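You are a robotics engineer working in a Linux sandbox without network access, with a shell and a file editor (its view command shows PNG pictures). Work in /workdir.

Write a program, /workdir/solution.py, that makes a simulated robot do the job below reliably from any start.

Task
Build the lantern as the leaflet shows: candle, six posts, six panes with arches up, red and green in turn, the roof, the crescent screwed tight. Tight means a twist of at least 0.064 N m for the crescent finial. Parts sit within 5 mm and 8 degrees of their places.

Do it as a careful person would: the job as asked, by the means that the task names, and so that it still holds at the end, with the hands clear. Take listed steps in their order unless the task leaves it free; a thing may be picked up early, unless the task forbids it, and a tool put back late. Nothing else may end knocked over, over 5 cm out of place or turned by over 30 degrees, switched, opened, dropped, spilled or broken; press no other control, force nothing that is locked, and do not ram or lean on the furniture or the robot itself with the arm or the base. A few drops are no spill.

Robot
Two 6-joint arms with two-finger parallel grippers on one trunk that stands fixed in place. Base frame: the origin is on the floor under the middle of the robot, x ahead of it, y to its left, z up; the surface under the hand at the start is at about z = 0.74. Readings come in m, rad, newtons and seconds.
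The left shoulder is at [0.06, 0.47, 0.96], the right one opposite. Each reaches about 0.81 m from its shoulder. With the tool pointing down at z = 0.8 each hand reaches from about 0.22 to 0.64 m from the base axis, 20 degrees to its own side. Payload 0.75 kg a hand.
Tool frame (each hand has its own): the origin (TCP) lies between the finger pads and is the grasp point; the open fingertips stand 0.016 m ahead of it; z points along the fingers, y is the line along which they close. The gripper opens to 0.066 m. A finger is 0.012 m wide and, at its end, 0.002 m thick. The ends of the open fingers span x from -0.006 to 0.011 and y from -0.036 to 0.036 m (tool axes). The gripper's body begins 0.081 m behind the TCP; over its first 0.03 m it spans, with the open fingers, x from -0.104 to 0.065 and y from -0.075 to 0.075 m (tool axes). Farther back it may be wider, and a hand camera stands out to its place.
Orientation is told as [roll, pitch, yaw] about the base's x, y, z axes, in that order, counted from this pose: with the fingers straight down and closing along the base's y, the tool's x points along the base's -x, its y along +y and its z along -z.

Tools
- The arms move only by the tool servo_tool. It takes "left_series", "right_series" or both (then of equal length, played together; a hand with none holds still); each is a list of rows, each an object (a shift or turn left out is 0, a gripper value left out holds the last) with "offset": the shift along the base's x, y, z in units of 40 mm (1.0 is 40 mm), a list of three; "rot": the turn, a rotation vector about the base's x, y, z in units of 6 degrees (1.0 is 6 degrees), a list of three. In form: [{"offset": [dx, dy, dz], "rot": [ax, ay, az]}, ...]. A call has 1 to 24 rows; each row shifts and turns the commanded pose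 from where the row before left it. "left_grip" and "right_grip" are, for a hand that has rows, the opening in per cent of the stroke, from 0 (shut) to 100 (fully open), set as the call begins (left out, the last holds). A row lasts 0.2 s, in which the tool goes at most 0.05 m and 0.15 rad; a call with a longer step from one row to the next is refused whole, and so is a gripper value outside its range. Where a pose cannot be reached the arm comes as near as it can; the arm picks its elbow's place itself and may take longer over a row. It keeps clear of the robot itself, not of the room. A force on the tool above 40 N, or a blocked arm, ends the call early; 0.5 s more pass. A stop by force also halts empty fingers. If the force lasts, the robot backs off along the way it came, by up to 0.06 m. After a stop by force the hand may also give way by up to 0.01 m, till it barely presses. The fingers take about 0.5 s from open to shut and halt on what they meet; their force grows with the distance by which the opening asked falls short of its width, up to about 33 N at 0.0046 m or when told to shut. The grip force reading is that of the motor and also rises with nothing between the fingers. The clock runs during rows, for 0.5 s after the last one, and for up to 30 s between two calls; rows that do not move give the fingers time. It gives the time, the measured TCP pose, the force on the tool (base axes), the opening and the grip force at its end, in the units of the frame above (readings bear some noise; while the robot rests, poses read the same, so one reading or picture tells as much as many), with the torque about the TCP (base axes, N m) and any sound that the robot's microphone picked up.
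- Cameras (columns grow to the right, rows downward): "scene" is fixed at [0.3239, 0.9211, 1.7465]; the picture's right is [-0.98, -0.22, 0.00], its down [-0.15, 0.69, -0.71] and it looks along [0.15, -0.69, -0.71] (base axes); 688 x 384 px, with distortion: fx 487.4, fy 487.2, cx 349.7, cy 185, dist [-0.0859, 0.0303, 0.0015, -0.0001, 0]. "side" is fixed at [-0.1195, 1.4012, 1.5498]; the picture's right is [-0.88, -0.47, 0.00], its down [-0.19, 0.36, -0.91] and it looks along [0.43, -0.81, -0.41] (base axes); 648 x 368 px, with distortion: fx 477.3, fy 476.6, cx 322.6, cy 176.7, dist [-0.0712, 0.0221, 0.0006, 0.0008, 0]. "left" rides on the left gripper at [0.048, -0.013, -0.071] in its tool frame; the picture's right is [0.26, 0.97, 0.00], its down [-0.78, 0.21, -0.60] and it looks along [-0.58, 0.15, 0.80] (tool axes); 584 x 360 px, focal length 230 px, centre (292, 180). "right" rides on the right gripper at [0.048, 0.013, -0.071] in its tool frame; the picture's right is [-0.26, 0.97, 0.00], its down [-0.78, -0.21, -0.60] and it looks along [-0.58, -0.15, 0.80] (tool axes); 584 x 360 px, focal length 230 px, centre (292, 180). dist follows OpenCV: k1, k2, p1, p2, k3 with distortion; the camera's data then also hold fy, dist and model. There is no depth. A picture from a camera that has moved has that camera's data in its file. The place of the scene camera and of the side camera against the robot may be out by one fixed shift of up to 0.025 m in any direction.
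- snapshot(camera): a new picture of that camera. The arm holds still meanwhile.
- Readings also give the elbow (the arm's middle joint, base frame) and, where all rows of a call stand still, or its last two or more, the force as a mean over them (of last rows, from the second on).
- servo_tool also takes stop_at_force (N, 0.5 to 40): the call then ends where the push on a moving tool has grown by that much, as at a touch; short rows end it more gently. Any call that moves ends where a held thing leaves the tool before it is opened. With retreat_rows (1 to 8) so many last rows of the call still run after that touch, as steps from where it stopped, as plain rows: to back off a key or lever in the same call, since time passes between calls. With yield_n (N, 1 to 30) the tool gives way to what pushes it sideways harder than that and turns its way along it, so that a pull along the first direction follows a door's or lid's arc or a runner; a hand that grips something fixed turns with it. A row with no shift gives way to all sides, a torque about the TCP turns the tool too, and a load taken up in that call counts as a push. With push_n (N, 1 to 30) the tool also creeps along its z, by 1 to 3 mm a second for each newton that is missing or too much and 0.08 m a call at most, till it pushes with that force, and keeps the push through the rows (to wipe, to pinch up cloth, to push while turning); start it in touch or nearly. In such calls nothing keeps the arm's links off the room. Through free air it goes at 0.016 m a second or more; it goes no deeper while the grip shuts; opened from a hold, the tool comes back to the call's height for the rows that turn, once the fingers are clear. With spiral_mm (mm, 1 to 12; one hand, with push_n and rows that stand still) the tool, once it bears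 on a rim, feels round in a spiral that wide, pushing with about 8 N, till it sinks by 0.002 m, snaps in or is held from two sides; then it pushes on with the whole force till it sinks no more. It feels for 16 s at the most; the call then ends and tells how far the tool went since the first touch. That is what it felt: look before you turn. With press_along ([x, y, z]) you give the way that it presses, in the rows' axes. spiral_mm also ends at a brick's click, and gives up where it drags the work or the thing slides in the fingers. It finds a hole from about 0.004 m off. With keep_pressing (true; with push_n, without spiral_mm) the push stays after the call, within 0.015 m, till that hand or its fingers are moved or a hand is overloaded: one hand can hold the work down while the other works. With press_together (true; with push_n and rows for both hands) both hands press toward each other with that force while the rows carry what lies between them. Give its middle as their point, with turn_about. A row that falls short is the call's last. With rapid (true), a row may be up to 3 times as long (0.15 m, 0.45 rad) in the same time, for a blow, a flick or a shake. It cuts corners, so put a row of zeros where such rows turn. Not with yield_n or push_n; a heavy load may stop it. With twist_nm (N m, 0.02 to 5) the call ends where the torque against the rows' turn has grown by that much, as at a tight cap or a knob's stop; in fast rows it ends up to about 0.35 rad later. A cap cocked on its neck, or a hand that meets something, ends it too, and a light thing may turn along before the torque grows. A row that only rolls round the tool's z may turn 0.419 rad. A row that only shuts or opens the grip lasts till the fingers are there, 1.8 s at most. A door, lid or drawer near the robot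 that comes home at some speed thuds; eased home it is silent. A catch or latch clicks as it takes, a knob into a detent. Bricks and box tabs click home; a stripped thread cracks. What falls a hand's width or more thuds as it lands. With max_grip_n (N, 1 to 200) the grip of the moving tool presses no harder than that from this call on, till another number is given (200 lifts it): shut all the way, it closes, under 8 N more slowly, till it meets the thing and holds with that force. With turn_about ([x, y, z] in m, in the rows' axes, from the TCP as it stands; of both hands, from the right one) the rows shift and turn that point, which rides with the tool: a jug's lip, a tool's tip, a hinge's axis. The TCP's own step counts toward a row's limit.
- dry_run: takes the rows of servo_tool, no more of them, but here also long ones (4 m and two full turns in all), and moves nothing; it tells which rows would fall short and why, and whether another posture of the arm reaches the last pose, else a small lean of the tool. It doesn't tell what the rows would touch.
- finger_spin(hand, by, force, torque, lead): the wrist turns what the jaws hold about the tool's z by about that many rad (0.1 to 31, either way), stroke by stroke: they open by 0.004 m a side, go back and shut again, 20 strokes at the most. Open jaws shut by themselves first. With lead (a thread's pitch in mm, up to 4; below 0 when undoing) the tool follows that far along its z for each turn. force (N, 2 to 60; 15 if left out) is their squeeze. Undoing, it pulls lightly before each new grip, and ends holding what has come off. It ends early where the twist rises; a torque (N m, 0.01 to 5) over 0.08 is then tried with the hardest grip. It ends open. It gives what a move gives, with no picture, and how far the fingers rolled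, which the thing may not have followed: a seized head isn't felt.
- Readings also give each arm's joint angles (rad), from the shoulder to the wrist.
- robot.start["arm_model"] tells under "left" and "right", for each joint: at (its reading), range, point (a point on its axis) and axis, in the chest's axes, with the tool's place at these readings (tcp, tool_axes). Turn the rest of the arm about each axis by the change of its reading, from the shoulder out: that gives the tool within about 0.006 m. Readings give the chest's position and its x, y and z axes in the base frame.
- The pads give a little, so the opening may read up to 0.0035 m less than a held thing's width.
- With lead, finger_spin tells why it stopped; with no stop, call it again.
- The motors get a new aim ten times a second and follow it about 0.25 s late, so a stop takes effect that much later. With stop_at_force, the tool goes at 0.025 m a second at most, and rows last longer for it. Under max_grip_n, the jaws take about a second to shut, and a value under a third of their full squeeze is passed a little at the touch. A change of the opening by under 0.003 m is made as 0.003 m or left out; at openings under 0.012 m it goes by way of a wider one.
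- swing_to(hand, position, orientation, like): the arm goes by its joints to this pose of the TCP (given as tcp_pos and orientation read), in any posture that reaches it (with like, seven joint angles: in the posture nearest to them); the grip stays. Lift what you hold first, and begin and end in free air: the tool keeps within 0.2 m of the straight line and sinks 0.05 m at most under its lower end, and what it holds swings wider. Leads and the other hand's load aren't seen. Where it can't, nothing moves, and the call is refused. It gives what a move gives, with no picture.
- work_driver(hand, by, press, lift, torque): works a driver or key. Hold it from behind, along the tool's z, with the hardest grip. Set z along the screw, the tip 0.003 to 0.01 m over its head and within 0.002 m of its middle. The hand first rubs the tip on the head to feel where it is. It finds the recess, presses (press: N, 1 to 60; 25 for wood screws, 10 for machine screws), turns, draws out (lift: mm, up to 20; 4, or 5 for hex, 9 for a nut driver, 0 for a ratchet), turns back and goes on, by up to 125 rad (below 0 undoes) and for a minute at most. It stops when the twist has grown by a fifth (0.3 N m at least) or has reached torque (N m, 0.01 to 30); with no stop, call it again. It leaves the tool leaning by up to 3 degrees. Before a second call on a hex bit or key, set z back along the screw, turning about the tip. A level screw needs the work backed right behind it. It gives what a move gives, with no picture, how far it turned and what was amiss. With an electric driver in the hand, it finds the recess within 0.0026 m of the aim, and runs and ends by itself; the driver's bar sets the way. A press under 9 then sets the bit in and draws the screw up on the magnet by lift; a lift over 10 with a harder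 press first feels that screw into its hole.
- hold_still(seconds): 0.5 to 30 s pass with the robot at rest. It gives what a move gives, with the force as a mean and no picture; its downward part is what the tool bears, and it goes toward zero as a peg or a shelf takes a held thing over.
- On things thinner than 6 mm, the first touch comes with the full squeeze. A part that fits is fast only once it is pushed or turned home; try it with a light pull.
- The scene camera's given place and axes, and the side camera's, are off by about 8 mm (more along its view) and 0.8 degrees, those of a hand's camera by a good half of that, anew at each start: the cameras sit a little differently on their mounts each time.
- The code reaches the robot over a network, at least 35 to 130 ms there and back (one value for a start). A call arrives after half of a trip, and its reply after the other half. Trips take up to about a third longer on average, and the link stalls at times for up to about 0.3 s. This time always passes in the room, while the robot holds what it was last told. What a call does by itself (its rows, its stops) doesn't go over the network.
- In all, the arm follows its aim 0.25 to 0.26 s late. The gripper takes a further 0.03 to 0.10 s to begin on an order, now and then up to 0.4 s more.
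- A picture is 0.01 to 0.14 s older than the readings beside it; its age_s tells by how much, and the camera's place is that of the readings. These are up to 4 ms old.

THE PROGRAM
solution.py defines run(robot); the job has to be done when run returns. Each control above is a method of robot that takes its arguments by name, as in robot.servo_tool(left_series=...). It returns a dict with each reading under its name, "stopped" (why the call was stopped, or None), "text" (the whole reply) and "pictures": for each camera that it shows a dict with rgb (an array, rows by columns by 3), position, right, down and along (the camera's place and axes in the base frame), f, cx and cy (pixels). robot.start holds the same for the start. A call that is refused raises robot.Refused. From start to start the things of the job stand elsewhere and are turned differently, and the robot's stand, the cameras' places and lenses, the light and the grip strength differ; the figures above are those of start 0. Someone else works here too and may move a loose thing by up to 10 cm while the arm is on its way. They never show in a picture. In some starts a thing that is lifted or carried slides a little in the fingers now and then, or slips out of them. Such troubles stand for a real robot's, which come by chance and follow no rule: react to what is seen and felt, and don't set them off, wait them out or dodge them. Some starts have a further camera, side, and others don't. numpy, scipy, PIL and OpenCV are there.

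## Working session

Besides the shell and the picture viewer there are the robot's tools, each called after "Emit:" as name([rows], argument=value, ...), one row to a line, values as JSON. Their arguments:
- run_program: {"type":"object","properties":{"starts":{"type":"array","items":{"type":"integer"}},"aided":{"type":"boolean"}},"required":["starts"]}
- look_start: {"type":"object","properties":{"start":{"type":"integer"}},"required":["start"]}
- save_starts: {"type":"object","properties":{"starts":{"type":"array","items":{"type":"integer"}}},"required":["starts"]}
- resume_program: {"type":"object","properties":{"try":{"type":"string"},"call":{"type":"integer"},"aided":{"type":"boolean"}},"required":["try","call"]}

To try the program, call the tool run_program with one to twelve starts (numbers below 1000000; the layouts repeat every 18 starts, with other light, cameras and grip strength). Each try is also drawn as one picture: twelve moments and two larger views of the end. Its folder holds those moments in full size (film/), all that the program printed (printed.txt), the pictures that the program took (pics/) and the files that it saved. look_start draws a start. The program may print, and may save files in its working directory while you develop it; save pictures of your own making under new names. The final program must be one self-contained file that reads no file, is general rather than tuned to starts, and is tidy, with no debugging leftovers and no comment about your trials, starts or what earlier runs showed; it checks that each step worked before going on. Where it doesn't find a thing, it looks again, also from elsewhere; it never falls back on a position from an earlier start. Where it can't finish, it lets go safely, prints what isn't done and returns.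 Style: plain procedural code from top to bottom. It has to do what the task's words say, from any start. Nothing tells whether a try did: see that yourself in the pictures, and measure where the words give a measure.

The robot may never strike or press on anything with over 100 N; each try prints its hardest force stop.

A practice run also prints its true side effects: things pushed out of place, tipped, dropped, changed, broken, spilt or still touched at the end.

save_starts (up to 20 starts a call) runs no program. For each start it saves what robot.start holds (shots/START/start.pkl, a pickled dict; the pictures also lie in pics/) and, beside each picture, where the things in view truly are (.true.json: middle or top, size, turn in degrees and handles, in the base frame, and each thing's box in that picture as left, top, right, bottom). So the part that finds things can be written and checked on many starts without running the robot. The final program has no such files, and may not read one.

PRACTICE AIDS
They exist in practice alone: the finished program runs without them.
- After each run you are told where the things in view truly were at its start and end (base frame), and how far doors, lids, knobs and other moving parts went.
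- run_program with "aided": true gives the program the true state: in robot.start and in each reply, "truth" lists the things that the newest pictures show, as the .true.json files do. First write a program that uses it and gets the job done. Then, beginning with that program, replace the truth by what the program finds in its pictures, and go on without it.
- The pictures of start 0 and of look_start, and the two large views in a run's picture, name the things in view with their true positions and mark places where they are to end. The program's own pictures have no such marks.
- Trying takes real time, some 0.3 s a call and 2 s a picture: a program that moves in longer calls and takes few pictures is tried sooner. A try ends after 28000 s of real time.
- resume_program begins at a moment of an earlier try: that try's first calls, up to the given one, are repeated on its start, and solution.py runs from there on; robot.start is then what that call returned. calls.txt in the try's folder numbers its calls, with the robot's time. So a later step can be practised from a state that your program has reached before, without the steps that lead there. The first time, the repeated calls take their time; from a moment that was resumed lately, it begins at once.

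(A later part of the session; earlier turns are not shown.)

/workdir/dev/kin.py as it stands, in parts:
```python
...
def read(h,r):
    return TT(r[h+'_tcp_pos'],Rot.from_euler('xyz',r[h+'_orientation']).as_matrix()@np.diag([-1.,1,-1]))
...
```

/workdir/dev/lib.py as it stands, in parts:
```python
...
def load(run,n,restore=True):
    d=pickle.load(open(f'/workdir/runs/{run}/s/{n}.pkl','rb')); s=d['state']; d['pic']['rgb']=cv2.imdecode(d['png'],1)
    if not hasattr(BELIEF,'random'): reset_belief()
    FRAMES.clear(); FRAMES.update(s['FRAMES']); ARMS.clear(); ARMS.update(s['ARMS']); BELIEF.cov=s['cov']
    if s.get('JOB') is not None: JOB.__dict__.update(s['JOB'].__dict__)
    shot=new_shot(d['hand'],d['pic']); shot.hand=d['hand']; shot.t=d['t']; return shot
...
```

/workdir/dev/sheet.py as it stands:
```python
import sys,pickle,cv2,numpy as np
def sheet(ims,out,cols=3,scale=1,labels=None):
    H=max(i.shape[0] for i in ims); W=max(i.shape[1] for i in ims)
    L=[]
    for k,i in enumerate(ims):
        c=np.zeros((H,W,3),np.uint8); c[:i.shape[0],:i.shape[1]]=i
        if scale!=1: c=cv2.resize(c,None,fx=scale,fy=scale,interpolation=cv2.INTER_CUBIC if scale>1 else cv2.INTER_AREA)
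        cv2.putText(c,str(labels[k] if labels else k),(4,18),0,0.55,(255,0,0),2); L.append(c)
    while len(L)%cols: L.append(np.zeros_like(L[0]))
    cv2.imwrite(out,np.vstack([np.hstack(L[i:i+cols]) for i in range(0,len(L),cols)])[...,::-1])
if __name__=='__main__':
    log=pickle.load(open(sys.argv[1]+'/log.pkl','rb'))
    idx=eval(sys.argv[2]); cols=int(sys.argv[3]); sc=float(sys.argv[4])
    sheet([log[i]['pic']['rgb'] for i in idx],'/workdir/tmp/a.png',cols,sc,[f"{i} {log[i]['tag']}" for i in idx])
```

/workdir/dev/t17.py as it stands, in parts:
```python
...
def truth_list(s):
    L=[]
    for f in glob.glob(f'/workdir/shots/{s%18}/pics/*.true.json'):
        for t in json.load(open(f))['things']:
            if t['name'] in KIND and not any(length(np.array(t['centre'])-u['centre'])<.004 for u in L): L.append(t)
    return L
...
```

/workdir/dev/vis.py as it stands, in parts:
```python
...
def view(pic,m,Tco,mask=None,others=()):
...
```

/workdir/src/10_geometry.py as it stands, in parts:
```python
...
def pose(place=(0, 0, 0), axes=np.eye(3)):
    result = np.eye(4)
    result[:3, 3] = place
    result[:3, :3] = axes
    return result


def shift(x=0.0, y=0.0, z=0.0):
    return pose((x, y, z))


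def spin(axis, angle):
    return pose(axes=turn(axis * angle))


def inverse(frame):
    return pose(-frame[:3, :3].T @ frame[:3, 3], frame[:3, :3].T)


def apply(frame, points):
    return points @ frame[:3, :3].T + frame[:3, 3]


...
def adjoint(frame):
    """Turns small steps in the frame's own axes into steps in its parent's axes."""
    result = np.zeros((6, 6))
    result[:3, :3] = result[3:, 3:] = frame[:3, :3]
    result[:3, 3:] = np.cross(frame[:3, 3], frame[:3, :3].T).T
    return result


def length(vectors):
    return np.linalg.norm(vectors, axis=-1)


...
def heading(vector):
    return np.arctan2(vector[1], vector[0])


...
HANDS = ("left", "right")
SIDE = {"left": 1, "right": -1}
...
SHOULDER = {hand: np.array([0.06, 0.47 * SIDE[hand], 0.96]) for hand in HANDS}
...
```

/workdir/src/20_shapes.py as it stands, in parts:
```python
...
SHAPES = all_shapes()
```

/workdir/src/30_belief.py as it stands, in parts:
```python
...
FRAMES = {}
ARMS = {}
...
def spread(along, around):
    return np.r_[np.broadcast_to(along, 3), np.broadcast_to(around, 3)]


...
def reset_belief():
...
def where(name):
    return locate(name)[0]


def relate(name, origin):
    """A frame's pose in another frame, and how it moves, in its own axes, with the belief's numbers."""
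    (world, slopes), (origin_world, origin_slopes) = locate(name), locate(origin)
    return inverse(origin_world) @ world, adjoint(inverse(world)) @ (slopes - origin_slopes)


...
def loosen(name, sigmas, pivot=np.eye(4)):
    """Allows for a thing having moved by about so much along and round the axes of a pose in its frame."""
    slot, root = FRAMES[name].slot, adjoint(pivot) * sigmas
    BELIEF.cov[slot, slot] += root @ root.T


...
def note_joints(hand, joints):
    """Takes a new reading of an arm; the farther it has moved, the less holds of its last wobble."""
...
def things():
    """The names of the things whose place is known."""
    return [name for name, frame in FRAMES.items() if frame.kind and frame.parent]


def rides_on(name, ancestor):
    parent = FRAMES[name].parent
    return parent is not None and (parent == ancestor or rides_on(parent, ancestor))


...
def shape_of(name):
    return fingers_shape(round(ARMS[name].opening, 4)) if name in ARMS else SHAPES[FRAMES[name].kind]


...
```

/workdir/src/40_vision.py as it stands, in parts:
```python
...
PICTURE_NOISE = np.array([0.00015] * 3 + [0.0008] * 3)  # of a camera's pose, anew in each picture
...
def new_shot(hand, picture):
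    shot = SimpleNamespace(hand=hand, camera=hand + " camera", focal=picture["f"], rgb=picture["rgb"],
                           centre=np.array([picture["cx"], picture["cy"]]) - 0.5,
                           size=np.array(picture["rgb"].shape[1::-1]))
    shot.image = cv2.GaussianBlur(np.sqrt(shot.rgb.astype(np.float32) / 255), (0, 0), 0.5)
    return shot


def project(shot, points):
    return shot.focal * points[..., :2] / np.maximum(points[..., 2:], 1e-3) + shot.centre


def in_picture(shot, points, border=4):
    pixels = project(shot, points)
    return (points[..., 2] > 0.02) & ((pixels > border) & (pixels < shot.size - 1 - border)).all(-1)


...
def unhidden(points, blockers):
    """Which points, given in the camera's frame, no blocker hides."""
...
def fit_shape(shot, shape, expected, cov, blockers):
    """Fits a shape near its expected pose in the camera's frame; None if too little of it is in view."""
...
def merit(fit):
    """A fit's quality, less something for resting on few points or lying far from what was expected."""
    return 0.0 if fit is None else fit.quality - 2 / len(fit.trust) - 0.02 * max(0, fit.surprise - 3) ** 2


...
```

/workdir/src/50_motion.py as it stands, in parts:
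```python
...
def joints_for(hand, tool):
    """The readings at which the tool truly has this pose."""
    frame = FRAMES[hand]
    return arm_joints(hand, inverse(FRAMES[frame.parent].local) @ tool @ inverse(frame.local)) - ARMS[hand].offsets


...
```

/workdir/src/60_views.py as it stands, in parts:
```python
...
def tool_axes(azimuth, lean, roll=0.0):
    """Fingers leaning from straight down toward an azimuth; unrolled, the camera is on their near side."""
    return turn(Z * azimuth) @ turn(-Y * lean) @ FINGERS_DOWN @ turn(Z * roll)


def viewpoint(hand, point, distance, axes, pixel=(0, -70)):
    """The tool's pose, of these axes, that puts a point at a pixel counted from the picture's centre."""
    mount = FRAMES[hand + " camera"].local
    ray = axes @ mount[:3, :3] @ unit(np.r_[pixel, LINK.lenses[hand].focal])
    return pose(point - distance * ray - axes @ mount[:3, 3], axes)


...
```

Emit:
run_program(starts=[0,1,2,8,10,11,12,13,14,17])

```text
start 0: the program ran to its end; ended at 48 s after 29 calls; force stops 0; side effects: none; picture: runs/023_start0/film.png
truly, at the start (base frame, m): lantern base middle [0.56, 0.064, 0.768], turned -80.0 degrees; battery candle middle [0.387, 0.159, 0.785], turned -122.0 degrees; brass post middle [0.406, 0.338, 0.817], turned -91.0 degrees; red pane middle [0.435, -0.15, 0.816], turned -91.0 degrees; brass post middle [0.406, 0.278, 0.817], turned -91.0 degrees; green pane middle [0.51, -0.15, 0.816], turned -91.0 degrees; brass post middle [0.405, 0.218, 0.817], turned -91.0 degrees; red pane middle [0.585, -0.151, 0.816], turned -91.0 degrees; brass post middle [0.466, 0.337, 0.817], turned -91.0 degrees; green pane middle [0.434, -0.235, 0.816], turned -91.0 degrees; brass post middle [0.466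, 0.277, 0.817], turned -91.0 degrees; red pane middle [0.509, -0.235, 0.816], turned -91.0 degrees; brass post middle [0.465, 0.217, 0.817], turned -91.0 degrees; green pane middle [0.584, -0.236, 0.816], turned -91.0 degrees; lantern roof middle [0.611, 0.302, 0.796], turned 69.0 degrees; crescent finial middle [0.411, -0.042, 0.761], turned -140.0 degrees
truly, at the end (base frame, m): lantern base middle [0.56, 0.064, 0.768], turned -80.0 degrees; battery candle middle [0.387, 0.159, 0.785], turned -122.0 degrees; brass post middle [0.406, 0.338, 0.817], turned -91.0 degrees; red pane middle [0.435, -0.15, 0.816], turned -91.0 degrees; brass post middle [0.406, 0.278, 0.817], turned -91.0 degrees; green pane middle [0.51, -0.15, 0.816], turned -91.0 degrees; brass post middle [0.405, 0.218, 0.817], turned -91.0 degrees; red pane middle [0.585, -0.151, 0.816], turned -91.0 degrees; brass post middle [0.466, 0.337, 0.817], turned -91.0 degrees; green pane middle [0.434, -0.235, 0.816], turned -91.0 degrees; brass post middle [0.466, 0.277, 0.817], turned -91.0 degrees; red pane middle [0.509, -0.235, 0.816], turned -91.0 degrees; brass post middle [0.465, 0.217, 0.817], turned -91.0 degrees; green pane middle [0.584, -0.236, 0.816], turned -91.0 degrees; lantern roof middle [0.611, 0.302, 0.796], turned 69.0 degrees; crescent finial middle [0.411, -0.042, 0.761], turned -140.0 degrees

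start 1: the program ran to its end; ended at 49 s after 29 calls; force stops 0; side effects: none; picture: runs/023_start1/film.png
truly, at the start (base frame, m): lantern base middle [0.533, 0.114, 0.768], turned -93.0 degrees; battery candle middle [0.349, 0.169, 0.785], turned -36.0 degrees; brass post middle [0.371, 0.412, 0.817], turned -93.0 degrees; red pane middle [0.382, -0.077, 0.816], turned -93.0 degrees; brass post middle [0.368, 0.352, 0.817], turned -93.0 degrees; green pane middle [0.457, -0.08, 0.816], turned -93.0 degrees; brass post middle [0.366, 0.292, 0.817], turned -93.0 degrees; red pane middle [0.532, -0.084, 0.816], turned -93.0 degrees; brass post middle [0.431, 0.409, 0.817], turned -93.0 degrees; green pane middle [0.379, -0.162, 0.816], turned -93.0 degrees; brass post middle [0.428, 0.349, 0.817], turned -93.0 degrees; red pane middle [0.454, -0.165, 0.816], turned -93.0 degrees; brass post middle [0.425, 0.289, 0.817], turned -93.0 degrees; green pane middle [0.528, -0.168, 0.816], turned -93.0 degrees; lantern roof middle [0.568, 0.461, 0.796], turned -20.0 degrees; crescent finial middle [0.585, -0.048, 0.761], turned -117.0 degrees
truly, at the end (base frame, m): lantern base middle [0.533, 0.114, 0.768], turned -93.0 degrees; battery candle middle [0.349, 0.169, 0.785], turned -36.0 degrees; brass post middle [0.371, 0.412, 0.817], turned -93.0 degrees; red pane middle [0.382, -0.077, 0.816], turned -93.0 degrees; brass post middle [0.368, 0.352, 0.817], turned -93.0 degrees; green pane middle [0.457, -0.08, 0.816], turned -93.0 degrees; brass post middle [0.366, 0.292, 0.817], turned -93.0 degrees; red pane middle [0.532, -0.084, 0.816], turned -93.0 degrees; brass post middle [0.431, 0.409, 0.817], turned -93.0 degrees; green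 pane middle [0.379, -0.162, 0.816], turned -93.0 degrees; brass post middle [0.428, 0.349, 0.817], turned -93.0 degrees; red pane middle [0.454, -0.165, 0.816], turned -93.0 degrees; brass post middle [0.425, 0.289, 0.817], turned -93.0 degrees; green pane middle [0.528, -0.168, 0.816], turned -93.0 degrees; lantern roof middle [0.568, 0.461, 0.796], turned -20.0 degrees; crescent finial middle [0.585, -0.048, 0.761], turned -117.0 degrees

start 2: the program ran to its end; ended at 48 s after 29 calls; force stops 0; side effects: none; picture: runs/023_start2/film.png
truly, at the start (base frame, m): lantern base middle [0.546, 0.086, 0.768], turned -87.0 degrees; battery candle middle [0.328, 0.202, 0.785], turned 64.0 degrees; brass post middle [0.311, 0.401, 0.817], turned -92.0 degrees; red pane middle [0.326, -0.087, 0.816], turned -92.0 degrees; brass post middle [0.309, 0.341, 0.817], turned -92.0 degrees; green pane middle [0.401, -0.09, 0.816], turned -92.0 degrees; brass post middle [0.306, 0.281, 0.817], turned -92.0 degrees; red pane middle [0.476, -0.093, 0.816], turned -92.0 degrees; brass post middle [0.371, 0.399, 0.817], turned -92.0 degrees; green pane middle [0.323, -0.172, 0.816], turned -92.0 degrees; brass post middle [0.369, 0.339, 0.817], turned -92.0 degrees; red pane middle [0.397, -0.175, 0.816], turned -92.0 degrees; brass post middle [0.366, 0.279, 0.817], turned -92.0 degrees; green pane middle [0.472, -0.178, 0.816], turned -92.0 degrees; lantern roof middle [0.505, 0.394, 0.796], turned 70.0 degrees; crescent finial middle [0.577, -0.133, 0.761], turned -154.0 degrees
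truly, at the end (base frame, m): lantern base middle [0.546, 0.086, 0.768], turned -87.0 degrees; battery candle middle [0.328, 0.202, 0.785], turned 64.0 degrees; brass post middle [0.311, 0.401, 0.817], turned -92.0 degrees; red pane middle [0.326, -0.087, 0.816], turned -92.0 degrees; brass post middle [0.309, 0.341, 0.817], turned -92.0 degrees; green pane middle [0.401, -0.09, 0.816], turned -92.0 degrees; brass post middle [0.306, 0.281, 0.817], turned -92.0 degrees; red pane middle [0.476, -0.093, 0.816], turned -92.0 degrees; brass post middle [0.371, 0.399, 0.817], turned -92.0 degrees; green pane middle [0.323, -0.172, 0.816], turned -92.0 degrees; brass post middle [0.369, 0.339, 0.817], turned -92.0 degrees; red pane middle [0.397, -0.175, 0.816], turned -92.0 degrees; brass post middle [0.366, 0.279, 0.817], turned -92.0 degrees; green pane middle [0.472, -0.178, 0.816], turned -92.0 degrees; lantern roof middle [0.505, 0.394, 0.796], turned 70.0 degrees; crescent finial middle [0.577, -0.133, 0.761], turned -154.0 degrees

start 8: the program ran to its end; ended at 50 s after 29 calls; force stops 0; side effects: none; picture: runs/023_start8/film.png
truly, at the start (base frame, m): lantern base middle [0.537, 0.007, 0.768], turned 47.0 degrees; battery candle middle [0.384, 0.357, 0.785], turned -16.0 degrees; brass post middle [0.336, 0.296, 0.817], turned -89.0 degrees; red pane middle [0.374, -0.191, 0.816], turned -89.0 degrees; brass post middle [0.337, 0.236, 0.817], turned -89.0 degrees; green pane middle [0.449, -0.19, 0.816], turned -89.0 degrees; brass post middle [0.337, 0.176, 0.817], turned -89.0 degrees; red pane middle [0.524, -0.189, 0.816], turned -89.0 degrees; brass post middle [0.396, 0.297, 0.817], turned -89.0 degrees; green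 pane middle [0.375, -0.276, 0.816], turned -89.0 degrees; brass post middle [0.397, 0.237, 0.817], turned -89.0 degrees; red pane middle [0.45, -0.275, 0.816], turned -89.0 degrees; brass post middle [0.397, 0.177, 0.817], turned -89.0 degrees; green pane middle [0.525, -0.274, 0.816], turned -89.0 degrees; lantern roof middle [0.564, 0.326, 0.796], turned 19.0 degrees; crescent finial middle [0.586, -0.22, 0.761], turned 178.0 degrees
truly, at the end (base frame, m): lantern base middle [0.537, 0.007, 0.768], turned 47.0 degrees; battery candle middle [0.384, 0.357, 0.785], turned -16.0 degrees; brass post middle [0.336, 0.296, 0.817], turned -89.0 degrees; red pane middle [0.374, -0.191, 0.816], turned -89.0 degrees; brass post middle [0.337, 0.236, 0.817], turned -89.0 degrees; green pane middle [0.449, -0.19, 0.816], turned -89.0 degrees; brass post middle [0.337, 0.176, 0.817], turned -89.0 degrees; red pane middle [0.524, -0.189, 0.816], turned -89.0 degrees; brass post middle [0.396, 0.297, 0.817], turned -89.0 degrees; green pane middle [0.375, -0.276, 0.816], turned -89.0 degrees; brass post middle [0.397, 0.237, 0.817], turned -89.0 degrees; red pane middle [0.45, -0.275, 0.816], turned -89.0 degrees; brass post middle [0.397, 0.177, 0.817], turned -89.0 degrees; green pane middle [0.525, -0.274, 0.816], turned -89.0 degrees; lantern roof middle [0.564, 0.326, 0.796], turned 19.0 degrees; crescent finial middle [0.586, -0.22, 0.761], turned 178.0 degrees

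start 10: the program ran to its end; ended at 49 s after 29 calls; force stops 0; side effects: none; picture: runs/023_start10/film.png
truly, at the start (base frame, m): lantern base middle [0.49, 0.054, 0.768], turned 165.0 degrees; battery candle middle [0.273, 0.184, 0.785], turned -42.0 degrees; brass post middle [0.303, 0.385, 0.817], turned -91.0 degrees; red pane middle [0.332, -0.103, 0.816], turned -91.0 degrees; brass post middle [0.303, 0.325, 0.817], turned -91.0 degrees; green pane middle [0.407, -0.104, 0.816], turned -91.0 degrees; brass post middle [0.302, 0.265, 0.817], turned -91.0 degrees; red pane middle [0.482, -0.104, 0.816], turned -91.0 degrees; brass post middle [0.363, 0.384, 0.817], turned -91.0 degrees; green pane middle [0.331, -0.188, 0.816], turned -91.0 degrees; brass post middle [0.363, 0.324, 0.817], turned -91.0 degrees; red pane middle [0.406, -0.189, 0.816], turned -91.0 degrees; brass post middle [0.362, 0.264, 0.817], turned -91.0 degrees; green pane middle [0.481, -0.189, 0.816], turned -91.0 degrees; lantern roof middle [0.548, 0.421, 0.796], turned 17.0 degrees; crescent finial middle [0.32, 0.035, 0.779], turned -91.0 degrees
truly, at the end (base frame, m): lantern base middle [0.49, 0.054, 0.768], turned 165.0 degrees; battery candle middle [0.273, 0.184, 0.785], turned -42.0 degrees; brass post middle [0.303, 0.385, 0.817], turned -91.0 degrees; red pane middle [0.332, -0.103, 0.816], turned -91.0 degrees; brass post middle [0.303, 0.325, 0.817], turned -91.0 degrees; green pane middle [0.407, -0.104, 0.816], turned -91.0 degrees; brass post middle [0.302, 0.265, 0.817], turned -91.0 degrees; red pane middle [0.482, -0.104, 0.816], turned -91.0 degrees; brass post middle [0.363, 0.384, 0.817], turned -91.0 degrees; green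 pane middle [0.331, -0.188, 0.816], turned -91.0 degrees; brass post middle [0.363, 0.324, 0.817], turned -91.0 degrees; red pane middle [0.406, -0.189, 0.816], turned -91.0 degrees; brass post middle [0.362, 0.264, 0.817], turned -91.0 degrees; green pane middle [0.481, -0.189, 0.816], turned -91.0 degrees; lantern roof middle [0.548, 0.421, 0.796], turned 17.0 degrees; crescent finial middle [0.32, 0.035, 0.779], turned -91.0 degrees

start 11: the program ran to its end; ended at 48 s after 29 calls; force stops 0; side effects: none; picture: runs/023_start11/film.png
truly, at the start (base frame, m): lantern base middle [0.591, 0.056, 0.768], turned -2.0 degrees; battery candle middle [0.376, 0.158, 0.785], turned 103.0 degrees; brass post middle [0.395, 0.39, 0.817], turned -90.0 degrees; red pane middle [0.428, -0.098, 0.816], turned -90.0 degrees; brass post middle [0.395, 0.33, 0.817], turned -90.0 degrees; green pane middle [0.503, -0.098, 0.816], turned -90.0 degrees; brass post middle [0.395, 0.27, 0.817], turned -90.0 degrees; red pane middle [0.578, -0.097, 0.816], turned -90.0 degrees; brass post middle [0.455, 0.39, 0.817], turned -90.0 degrees; green pane middle [0.428, -0.183, 0.816], turned -90.0 degrees; brass post middle [0.455, 0.33, 0.817], turned -90.0 degrees; red pane middle [0.503, -0.183, 0.816], turned -90.0 degrees; brass post middle [0.455, 0.27, 0.817], turned -90.0 degrees; green pane middle [0.578, -0.182, 0.816], turned -90.0 degrees; lantern roof middle [0.61, 0.286, 0.796], turned 119.0 degrees; crescent finial middle [0.423, -0.004, 0.761], turned 86.0 degrees
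truly, at the end (base frame, m): lantern base middle [0.591, 0.056, 0.768], turned -2.0 degrees; battery candle middle [0.376, 0.158, 0.785], turned 103.0 degrees; brass post middle [0.395, 0.39, 0.817], turned -90.0 degrees; red pane middle [0.428, -0.098, 0.816], turned -90.0 degrees; brass post middle [0.395, 0.33, 0.817], turned -90.0 degrees; green pane middle [0.503, -0.098, 0.816], turned -90.0 degrees; brass post middle [0.395, 0.27, 0.817], turned -90.0 degrees; red pane middle [0.578, -0.097, 0.816], turned -90.0 degrees; brass post middle [0.455, 0.39, 0.817], turned -90.0 degrees; green pane middle [0.428, -0.183, 0.816], turned -90.0 degrees; brass post middle [0.455, 0.33, 0.817], turned -90.0 degrees; red pane middle [0.503, -0.183, 0.816], turned -90.0 degrees; brass post middle [0.455, 0.27, 0.817], turned -90.0 degrees; green pane middle [0.578, -0.182, 0.816], turned -90.0 degrees; lantern roof middle [0.61, 0.286, 0.796], turned 119.0 degrees; crescent finial middle [0.423, -0.004, 0.761], turned 86.0 degrees

start 12: the program ran to its end; ended at 47 s after 29 calls; force stops 0; side effects: none; picture: runs/023_start12/film.png
truly, at the start (base frame, m): lantern base middle [0.521, 0.031, 0.768], turned -88.0 degrees; battery candle middle [0.384, 0.126, 0.785], turned 83.0 degrees; brass post middle [0.336, 0.315, 0.817], turned -88.0 degrees; red pane middle [0.387, -0.171, 0.816], turned -88.0 degrees; brass post middle [0.338, 0.255, 0.817], turned -88.0 degrees; green pane middle [0.462, -0.169, 0.816], turned -88.0 degrees; brass post middle [0.34, 0.195, 0.817], turned -88.0 degrees; red pane middle [0.537, -0.166, 0.816], turned -88.0 degrees; brass post middle [0.396, 0.317, 0.817], turned -88.0 degrees; green pane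 middle [0.39, -0.256, 0.816], turned -88.0 degrees; brass post middle [0.398, 0.257, 0.817], turned -88.0 degrees; red pane middle [0.465, -0.254, 0.816], turned -88.0 degrees; brass post middle [0.4, 0.197, 0.817], turned -88.0 degrees; green pane middle [0.54, -0.251, 0.816], turned -88.0 degrees; lantern roof middle [0.566, 0.256, 0.796], turned 155.0 degrees; crescent finial middle [0.473, -0.106, 0.761], turned -30.0 degrees
truly, at the end (base frame, m): lantern base middle [0.521, 0.031, 0.768], turned -88.0 degrees; battery candle middle [0.384, 0.126, 0.785], turned 83.0 degrees; brass post middle [0.336, 0.315, 0.817], turned -88.0 degrees; red pane middle [0.387, -0.171, 0.816], turned -88.0 degrees; brass post middle [0.338, 0.255, 0.817], turned -88.0 degrees; green pane middle [0.462, -0.169, 0.816], turned -88.0 degrees; brass post middle [0.34, 0.195, 0.817], turned -88.0 degrees; red pane middle [0.537, -0.166, 0.816], turned -88.0 degrees; brass post middle [0.396, 0.317, 0.817], turned -88.0 degrees; green pane middle [0.39, -0.256, 0.816], turned -88.0 degrees; brass post middle [0.398, 0.257, 0.817], turned -88.0 degrees; red pane middle [0.465, -0.254, 0.816], turned -88.0 degrees; brass post middle [0.4, 0.197, 0.817], turned -88.0 degrees; green pane middle [0.54, -0.251, 0.816], turned -88.0 degrees; lantern roof middle [0.566, 0.256, 0.796], turned 155.0 degrees; crescent finial middle [0.473, -0.106, 0.761], turned -30.0 degrees

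start 13: the program ran to its end; ended at 48 s after 29 calls; force stops 0; side effects: none; picture: runs/023_start13/film.png
truly, at the start (base frame, m): lantern base middle [0.528, 0.03, 0.768], turned -91.0 degrees; battery candle middle [0.331, 0.082, 0.785], turned 68.0 degrees; brass post middle [0.36, 0.324, 0.817], turned -91.0 degrees; red pane middle [0.382, -0.164, 0.816], turned -91.0 degrees; brass post middle [0.359, 0.264, 0.817], turned -91.0 degrees; green pane middle [0.457, -0.166, 0.816], turned -91.0 degrees; brass post middle [0.357, 0.204, 0.817], turned -91.0 degrees; red pane middle [0.532, -0.168, 0.816], turned -91.0 degrees; brass post middle [0.42, 0.323, 0.817], turned -91.0 degrees; green pane middle [0.38, -0.249, 0.816], turned -91.0 degrees; brass post middle [0.419, 0.263, 0.817], turned -91.0 degrees; red pane middle [0.455, -0.251, 0.816], turned -91.0 degrees; brass post middle [0.417, 0.203, 0.817], turned -91.0 degrees; green pane middle [0.53, -0.253, 0.816], turned -91.0 degrees; lantern roof middle [0.588, 0.247, 0.796], turned -96.0 degrees; crescent finial middle [0.386, -0.092, 0.761], turned 161.0 degrees
truly, at the end (base frame, m): lantern base middle [0.528, 0.03, 0.768], turned -91.0 degrees; battery candle middle [0.331, 0.082, 0.785], turned 68.0 degrees; brass post middle [0.36, 0.324, 0.817], turned -91.0 degrees; red pane middle [0.382, -0.164, 0.816], turned -91.0 degrees; brass post middle [0.359, 0.264, 0.817], turned -91.0 degrees; green pane middle [0.457, -0.166, 0.816], turned -91.0 degrees; brass post middle [0.357, 0.204, 0.817], turned -91.0 degrees; red pane middle [0.532, -0.168, 0.816], turned -91.0 degrees; brass post middle [0.42, 0.323, 0.817], turned -91.0 degrees; green pane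 middle [0.38, -0.249, 0.816], turned -91.0 degrees; brass post middle [0.419, 0.263, 0.817], turned -91.0 degrees; red pane middle [0.455, -0.251, 0.816], turned -91.0 degrees; brass post middle [0.417, 0.203, 0.817], turned -91.0 degrees; green pane middle [0.53, -0.253, 0.816], turned -91.0 degrees; lantern roof middle [0.588, 0.247, 0.796], turned -96.0 degrees; crescent finial middle [0.386, -0.092, 0.761], turned 161.0 degrees

start 14: the program ran to its end; ended at 49 s after 29 calls; force stops 0; side effects: none; picture: runs/023_start14/film.png
truly, at the start (base frame, m): lantern base middle [0.497, 0.015, 0.768], turned -1.0 degrees; battery candle middle [0.367, 0.134, 0.785], turned 157.0 degrees; brass post middle [0.359, 0.339, 0.817], turned -91.0 degrees; red pane middle [0.381, -0.149, 0.816], turned -91.0 degrees; brass post middle [0.358, 0.279, 0.817], turned -91.0 degrees; green pane middle [0.456, -0.151, 0.816], turned -91.0 degrees; brass post middle [0.356, 0.219, 0.817], turned -91.0 degrees; red pane middle [0.531, -0.153, 0.816], turned -91.0 degrees; brass post middle [0.419, 0.338, 0.817], turned -91.0 degrees; green pane middle [0.379, -0.234, 0.816], turned -91.0 degrees; brass post middle [0.418, 0.278, 0.817], turned -91.0 degrees; red pane middle [0.454, -0.236, 0.816], turned -91.0 degrees; brass post middle [0.416, 0.218, 0.817], turned -91.0 degrees; green pane middle [0.529, -0.238, 0.816], turned -91.0 degrees; lantern roof middle [0.563, 0.284, 0.796], turned -91.0 degrees; crescent finial middle [0.371, -0.011, 0.779], turned -91.0 degrees
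truly, at the end (base frame, m): lantern base middle [0.497, 0.015, 0.768], turned -1.0 degrees; battery candle middle [0.367, 0.134, 0.785], turned 157.0 degrees; brass post middle [0.359, 0.339, 0.817], turned -91.0 degrees; red pane middle [0.381, -0.149, 0.816], turned -91.0 degrees; brass post middle [0.358, 0.279, 0.817], turned -91.0 degrees; green pane middle [0.456, -0.151, 0.816], turned -91.0 degrees; brass post middle [0.356, 0.219, 0.817], turned -91.0 degrees; red pane middle [0.531, -0.153, 0.816], turned -91.0 degrees; brass post middle [0.419, 0.338, 0.817], turned -91.0 degrees; green pane middle [0.379, -0.234, 0.816], turned -91.0 degrees; brass post middle [0.418, 0.278, 0.817], turned -91.0 degrees; red pane middle [0.454, -0.236, 0.816], turned -91.0 degrees; brass post middle [0.416, 0.218, 0.817], turned -91.0 degrees; green pane middle [0.529, -0.238, 0.816], turned -91.0 degrees; lantern roof middle [0.563, 0.284, 0.796], turned -91.0 degrees; crescent finial middle [0.371, -0.011, 0.779], turned -91.0 degrees

start 17: the program ran to its end; ended at 49 s after 29 calls; force stops 0; side effects: none; picture: runs/023_start17/film.png
truly, at the start (base frame, m): lantern base middle [0.589, 0.039, 0.768], turned -93.0 degrees; battery candle middle [0.365, 0.075, 0.785], turned -57.0 degrees; brass post middle [0.407, 0.321, 0.817], turned -92.0 degrees; red pane middle [0.424, -0.167, 0.816], turned -92.0 degrees; brass post middle [0.405, 0.261, 0.817], turned -92.0 degrees; green pane middle [0.499, -0.169, 0.816], turned -92.0 degrees; brass post middle [0.403, 0.201, 0.817], turned -92.0 degrees; red pane middle [0.574, -0.172, 0.816], turned -92.0 degrees; brass post middle [0.467, 0.319, 0.817], turned -92.0 degrees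; green pane middle [0.421, -0.252, 0.816], turned -92.0 degrees; brass post middle [0.465, 0.259, 0.817], turned -92.0 degrees; red pane middle [0.496, -0.254, 0.816], turned -92.0 degrees; brass post middle [0.463, 0.199, 0.817], turned -92.0 degrees; green pane middle [0.571, -0.257, 0.816], turned -92.0 degrees; lantern roof middle [0.629, 0.341, 0.796], turned 2.0 degrees; crescent finial middle [0.479, -0.098, 0.761], turned 153.0 degrees
truly, at the end (base frame, m): lantern base middle [0.589, 0.039, 0.768], turned -93.0 degrees; battery candle middle [0.365, 0.075, 0.785], turned -57.0 degrees; brass post middle [0.407, 0.321, 0.817], turned -92.0 degrees; red pane middle [0.424, -0.167, 0.816], turned -92.0 degrees; brass post middle [0.405, 0.261, 0.817], turned -92.0 degrees; green pane middle [0.499, -0.169, 0.816], turned -92.0 degrees; brass post middle [0.403, 0.201, 0.817], turned -92.0 degrees; red pane middle [0.574, -0.172, 0.816], turned -92.0 degrees; brass post middle [0.467, 0.319, 0.817], turned -92.0 degrees; green pane middle [0.421, -0.252, 0.816], turned -92.0 degrees; brass post middle [0.465, 0.259, 0.817], turned -92.0 degrees; red pane middle [0.496, -0.254, 0.816], turned -92.0 degrees; brass post middle [0.463, 0.199, 0.817], turned -92.0 degrees; green pane middle [0.571, -0.257, 0.816], turned -92.0 degrees; lantern roof middle [0.629, 0.341, 0.796], turned 2.0 degrees; crescent finial middle [0.479, -0.098, 0.761], turned 153.0 degrees
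```

```bash
cd /workdir; cat > dev/t24.py <<'EOF'
exec(open('/workdir/dev/lib.py').read())
ims=[]
for s,n in zip((0,1,2,8,10,11,12,13,14,17,17,17),(3,4,5,6,7,8,9,10,11,12,13,14)):
    shot=load(f'023_start{s}',n); ims.append(cv2.resize(shot.rgb,(380,234),interpolation=cv2.INTER_AREA))
cv2.imwrite('/tmp/s.png',np.vstack([np.hstack(ims[i:i+3]) for i in range(0,12,3)])[...,::-1])
EOF
python3 dev/t24.py
```

```text
(no output)
```

View /tmp/s.png

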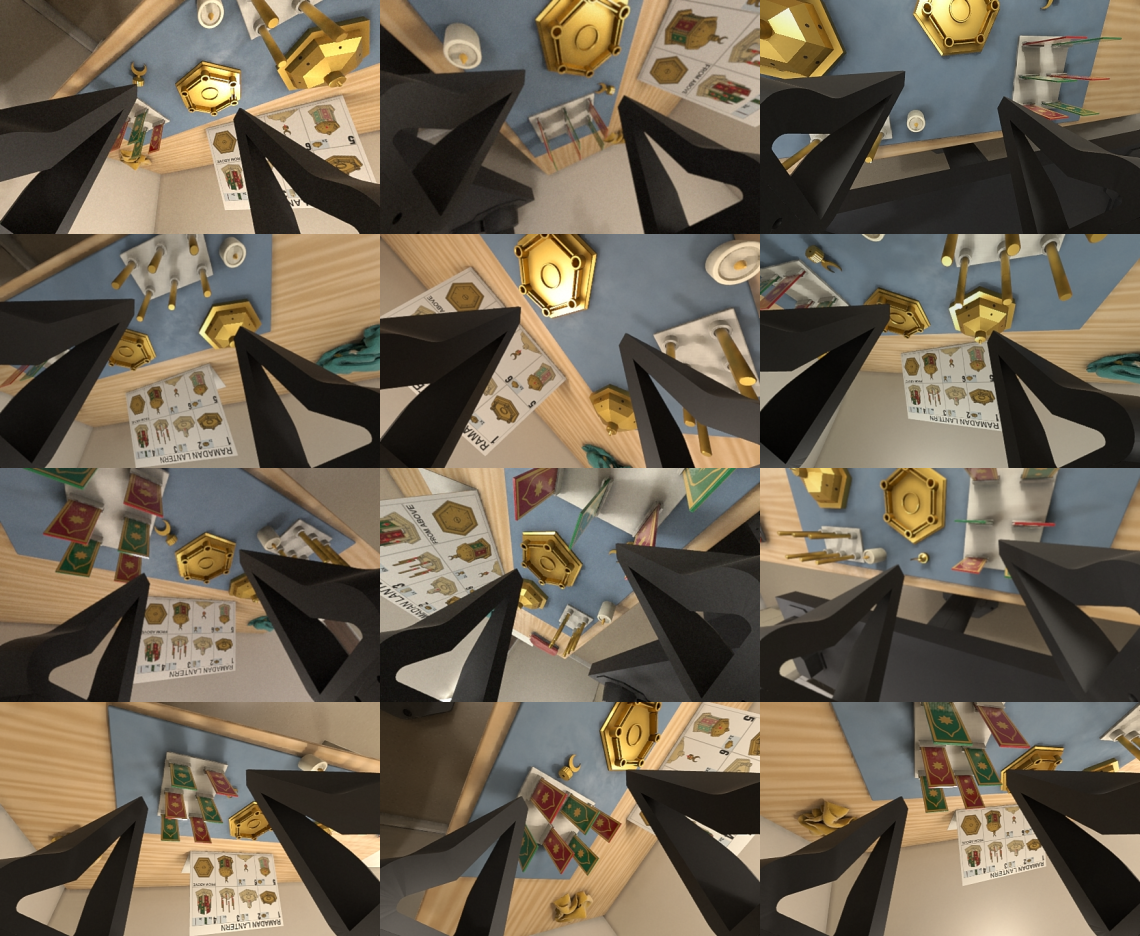

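```bash
cd /workdir; cat > src/62_search.py <<'EOF'
# ---------------------------------------------------------------- searching the mat
# Pictures are laid on a map of the table, in the mat's frame. Where none of them shows the
# blue mat, something stands on it; footprints are matched there and checked by a fit.

CELL = 0.003
CELLS = np.stack(np.meshgrid(np.arange(-0.3, 0.35, CELL), np.arange(-0.6, 0.65, CELL), [0.0], indexing="ij"), -1)[:, :, 0]
# Where a hand looks: x and y to its own side, distance, lean and roll.
OVERVIEWS = [(0.48, 0.05, 0.40, 0.3, 0), (0.50, 0.05, 0.38, 0.45, 1.3), (0.44, 0.1, 0.38, 0.4, 2.6),
             (0.44, 0.27, 0.42, 0.1, 0), (0.48, 0.12, 0.38, 0.45, -1.3), (0.56, 0.25, 0.40, 0.35, 0)]
FLAT = spin(X, np.pi / 2)
ATTITUDES = {"crescent": [np.eye(4), spin(X, 1.868)], "candle": [np.eye(4), FLAT], "post": [FLAT], "red pane": [FLAT], "green pane": [FLAT]}
SYMMETRY = {"base": 6, "roof": 6, "post rack": 2, "pane rack": 2, "post": 2}
SURE_FIT = 0.6


def overview(hand, x, y, distance, lean, roll):
    point = np.array([x, y * SIDE[hand], where("mat")[2, 3]])
    return joints_for(hand, viewpoint(hand, point, distance, tool_axes(heading(point - SHOULDER[hand]), lean, roll * SIDE[hand])))


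def keep(shot):
    """Notes where a shot was taken from, and which cells it shows as mat (1) and as something else (-1)."""
    shot.mat = relate("mat", shot.camera)[0]
    shot.arms = [(shape_of(shot.hand), relate(shot.hand, shot.camera)[0], 0.001)]
    points = apply(shot.mat, CELLS)
    pixels = np.clip(project(shot, points), -1, 9999).astype(np.float32)
    red, _, blue = np.moveaxis(cv2.remap(cv2.GaussianBlur(shot.image, (0, 0), 0.8), pixels, None, cv2.INTER_LINEAR), 2, 0)
    blueness, shown = (blue - red) / (blue + red + 0.3), in_picture(shot, points, 2)
    of_mat = np.median(blueness[shown & (blueness > 0.5 * np.percentile(blueness[shown], 97))])
    shown[shown] = unhidden(points[shown], [(shape, frame, 0.002) for shape, frame, _ in shot.arms])
    shot.cells = np.where(blueness > max(0.02, 0.45 * of_mat), 1, -1 * (red > 0.3)) * shown
    return shot


def cell_of(points):
    """Map coordinates as OpenCV draws them: column, then row."""
    return np.round((points - CELLS[0, 0])[..., 1::-1] / CELL).astype(np.int32)


def footprint(points, size):
    return cv2.fillConvexPoly(np.zeros(size, np.uint8), cv2.convexHull(points), 1)


def floor_map(shots):
    """1 where something unknown stands on the mat, -1 on the bare mat, and 0 where nothing is to be found."""
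    cells = np.array([shot.cells for shot in shots])
    bare = cv2.morphologyEx((cells == 1).any(0).astype(np.uint8), cv2.MORPH_OPEN, np.ones((3, 3)))
    _, labels, sizes, _ = cv2.connectedComponentsWithStats(bare)
    bare = (labels > 0) & (sizes[labels, 4] > 0.1 * sizes[1:, 4].max(initial=0))
    if not bare.any():
        return np.zeros(bare.shape, np.float32), None
    outline = cv2.boxPoints(cv2.minAreaRect(np.argwhere(bare)[:, ::-1].astype(np.float32)))
    floor = np.where(bare, -1, (cells == -1).any(0)) * footprint(outline.astype(np.int32), bare.shape)
    for name in things():
        if FRAMES[name].parent == "mat":
            floor[footprint(cell_of(apply(FRAMES[name].local, shape_of(name).vertices)), bare.shape) > 0] = -0.3
    return floor.astype(np.float32), CELLS[0, 0, :2] + CELL * outline[:, ::-1]


def resting_poses(kind):
    """The ways in which a thing can rest on the mat, with its middle over the origin."""
    shape = SHAPES[kind]
    for attitude in ATTITUDES.get(kind, [np.eye(4)]):
        middle, lowest = apply(attitude, shape.centre), apply(attitude, shape.vertices)[:, 2].min()
        period = 2 * np.pi / SYMMETRY.get(kind, 1)
        for yaw in np.linspace(0, period, int(period * max(shape.radius / 0.012, 3)), endpoint=False):
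            yield spin(Z, yaw) @ shift(-middle[0], -middle[1], -lowest) @ attitude


def candidates(kind, floor, count):
    """The poses on the mat at which a thing's footprint suits the map best."""
    shape, found = SHAPES[kind], []
    reach = int(shape.radius / CELL) + 6
    for rest in resting_poses(kind):
        inside = np.zeros((2 * reach + 1,) * 2, np.uint8)
        for _, vertices in shape.solids:
            inside |= footprint(np.round(apply(rest, vertices)[:, 1::-1] / CELL).astype(np.int32) + reach, inside.shape)
        rim = cv2.dilate(inside, np.ones((11, 11))) - cv2.dilate(inside, np.ones((3, 3)))
        scores = cv2.filter2D(floor, -1, inside / inside.sum() - 0.7 * rim / rim.sum(), borderType=cv2.BORDER_CONSTANT)
        peaks = (scores == cv2.dilate(scores, np.ones((9, 9)))) & (scores > 0.5)
        found += [(score, pose(place) @ rest) for score, place in zip(scores[peaks], CELLS[peaks])]
    chosen = []
    for _, place in sorted(found, key=lambda option: -option[0]):
        if len(chosen) < count and sum(length(apply(place, shape.centre) - apply(old, shape.centre)) < 0.03 for old in chosen) < count / 3:
            chosen.append(place)
    return chosen


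def try_place(kind, place, shots, sigmas):
    """Fits a thing near a pose on the mat, in the shots that show it best: the merit, and the best shot and fit."""
    shape, views = SHAPES[kind], []
    root = adjoint(inverse(place) @ pose(apply(place, shape.centre))) * sigmas
    for shot in shots:
        blockers = shot.arms + [(shape_of(name), shot.mat @ relate(name, "mat")[0], 0.001) for name in things() if rides_on(name, "mat")]
        points = apply(shot.mat @ place, shape.cloud[::1 + len(shape.cloud) // 60])
        share = unhidden(points[in_picture(shot, points)], blockers).sum() / len(points)
        if share > 0.6:
            views.append((share ** 2 / length(points.mean(0)), shot, blockers))
    fits = [(shot, fit_shape(shot, shape, shot.mat @ place, root @ root.T, blockers))
            for _, shot, blockers in sorted(views, key=lambda view: -view[0])[:2]]
    return (np.mean([merit(fit) for _, fit in fits]), *max(fits, key=lambda option: merit(option[1]))) if fits else (0, None, None)


def detect(kind, shots, count=6, loose=1):
    """The best fit of a thing that is not on the map yet: its merit, shot and fit."""
    sigmas = spread((0.006, 0.006, 0.002 * loose), (0.007 * loose, 0.007 * loose, 0.005 / SHAPES[kind].radius))
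    tried = [try_place(kind, place, shots, sigmas) for place in candidates(kind, floor_map(shots)[0], count)]
    note(kind, [round(float(t[0]), 2) for t in tried])
    return max(tried, key=lambda option: option[0], default=(0, None, None))
EOF
cat > dev/t25.py <<'EOF'
exec(open('/workdir/dev/lib.py').read()); exec(open('dev/t17.py').read().split('ims=[]')[0].split('\n',1)[1])
def note(*a): print('   ',*a)
def raw(run,n):
    d=pickle.load(open(f'/workdir/runs/{run}/s/{n}.pkl','rb')); d['pic']['rgb']=cv2.imdecode(d['png'],1)
    for h in HANDS: note_joints(h,d['state']['ARMS'][h].joints); ARMS[h].opening=d['state']['ARMS'][h].opening
    loosen(d['hand'],PICTURE_NOISE); return new_shot(d['hand'],d['pic'])
if __name__=='__main__' and len(sys.argv)<2:
  for s in (0,1,2,8,10,11,12,13,14,17):
    L=truth_list(s); b=[t for t in L if t['name'].endswith('base')][0]['centre']
    for n in (3,9):
        reset_belief(); shot=keep(raw(f'023_start{s}',n)); t=time.time(); m,_,f=detect('base',[shot],6,5)
        print(s,n,round(m,2),f and ((where(shot.camera)@f.seen)[:3,3]-b).round(3),round(time.time()-t,1))
EOF
python3 dev/t25.py | paste - -
```

```text
    base [0.59, 0.76, 0.51, 0.44, 0.43, 0.39]	0 3 0.76 [-0.006  0.007 -0.019] 0.5
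    base [0.72, 0.71, 0.69, 0.23, 0.25, 0.2]	0 9 0.72 [-0.015  0.007 -0.023] 0.6
    base [0.76, 0.76, 0.27, 0.39, 0.31, 0.22]	1 3 0.76 [ 0.009  0.009 -0.016] 0.5
    base [0.65, 0.2, 0.26, 0.26, 0.24, 0.26]	1 9 0.65 [-0.001  0.003 -0.025] 0.5
    base [0.82, 0.82, 0.0, 0.0, 0.0]	2 3 0.82 [-0.011  0.007 -0.029] 0.2
    base [0.19, 0.24, 0.32, 0.28]	2 9 0.32 [-0.013 -0.212 -0.028] 0.4
    base [0.78, 0.76]	8 3 0.78 [-0.014  0.018 -0.03 ] 0.2
    base [0.82, 0.82, 0.55, 0.27, 0.33, 0.3]	8 9 0.82 [-0.007  0.011 -0.007] 0.5
    base [0.77, 0.62, 0.14, 0.14, 0.34, 0.22]	10 3 0.77 [-0.004  0.004 -0.015] 0.5
    base [0.21, 0.22, 0.79, 0.79, 0.62, 0.68]	10 9 0.79 [-0.007  0.004 -0.014] 0.5
    base [0.36, 0.36, 0.76, 0.76, 0.35, 0.33]	11 3 0.76 [-0.002  0.009 -0.02 ] 0.5
    base [0.78, 0.78, 0.31, 0.29, 0.38, 0.29]	11 9 0.78 [ 0.01  -0.002 -0.026] 0.5
    base [0.75, 0.75, 0.32, 0.32]	12 3 0.75 [ 0.004  0.009 -0.022] 0.4
    base [0.75, 0.75, 0.27, 0.25, 0.25, 0.24]	12 9 0.75 [ 0.003 -0.007 -0.03 ] 0.5
    base [0.83, 0.83, 0.43, 0.43]	13 3 0.83 [ 0.004  0.009 -0.02 ] 0.4
    base [0.81, 0.8, 0.46, 0.45, 0.27, 0.26]	13 9 0.81 [ 0.012 -0.007 -0.015] 0.5
    base [0.81, 0.81, 0.0, 0.0]	14 3 0.81 [ 0.005  0.004 -0.031] 0.2
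    base [0.76, 0.75, 0.2, 0.18, 0.24, 0.26]	14 9 0.76 [ 0.003 -0.023 -0.032] 0.5
    base [0.82, 0.82, 0.66, 0.56, 0.4, 0.4]	17 3 0.82 [ 0.     0.    -0.009] 0.5
    base [0.74, 0.76, 0.29, 0.28, 0.37, 0.38]	17 9 0.76 [-0.    -0.016 -0.033] 0.6
```

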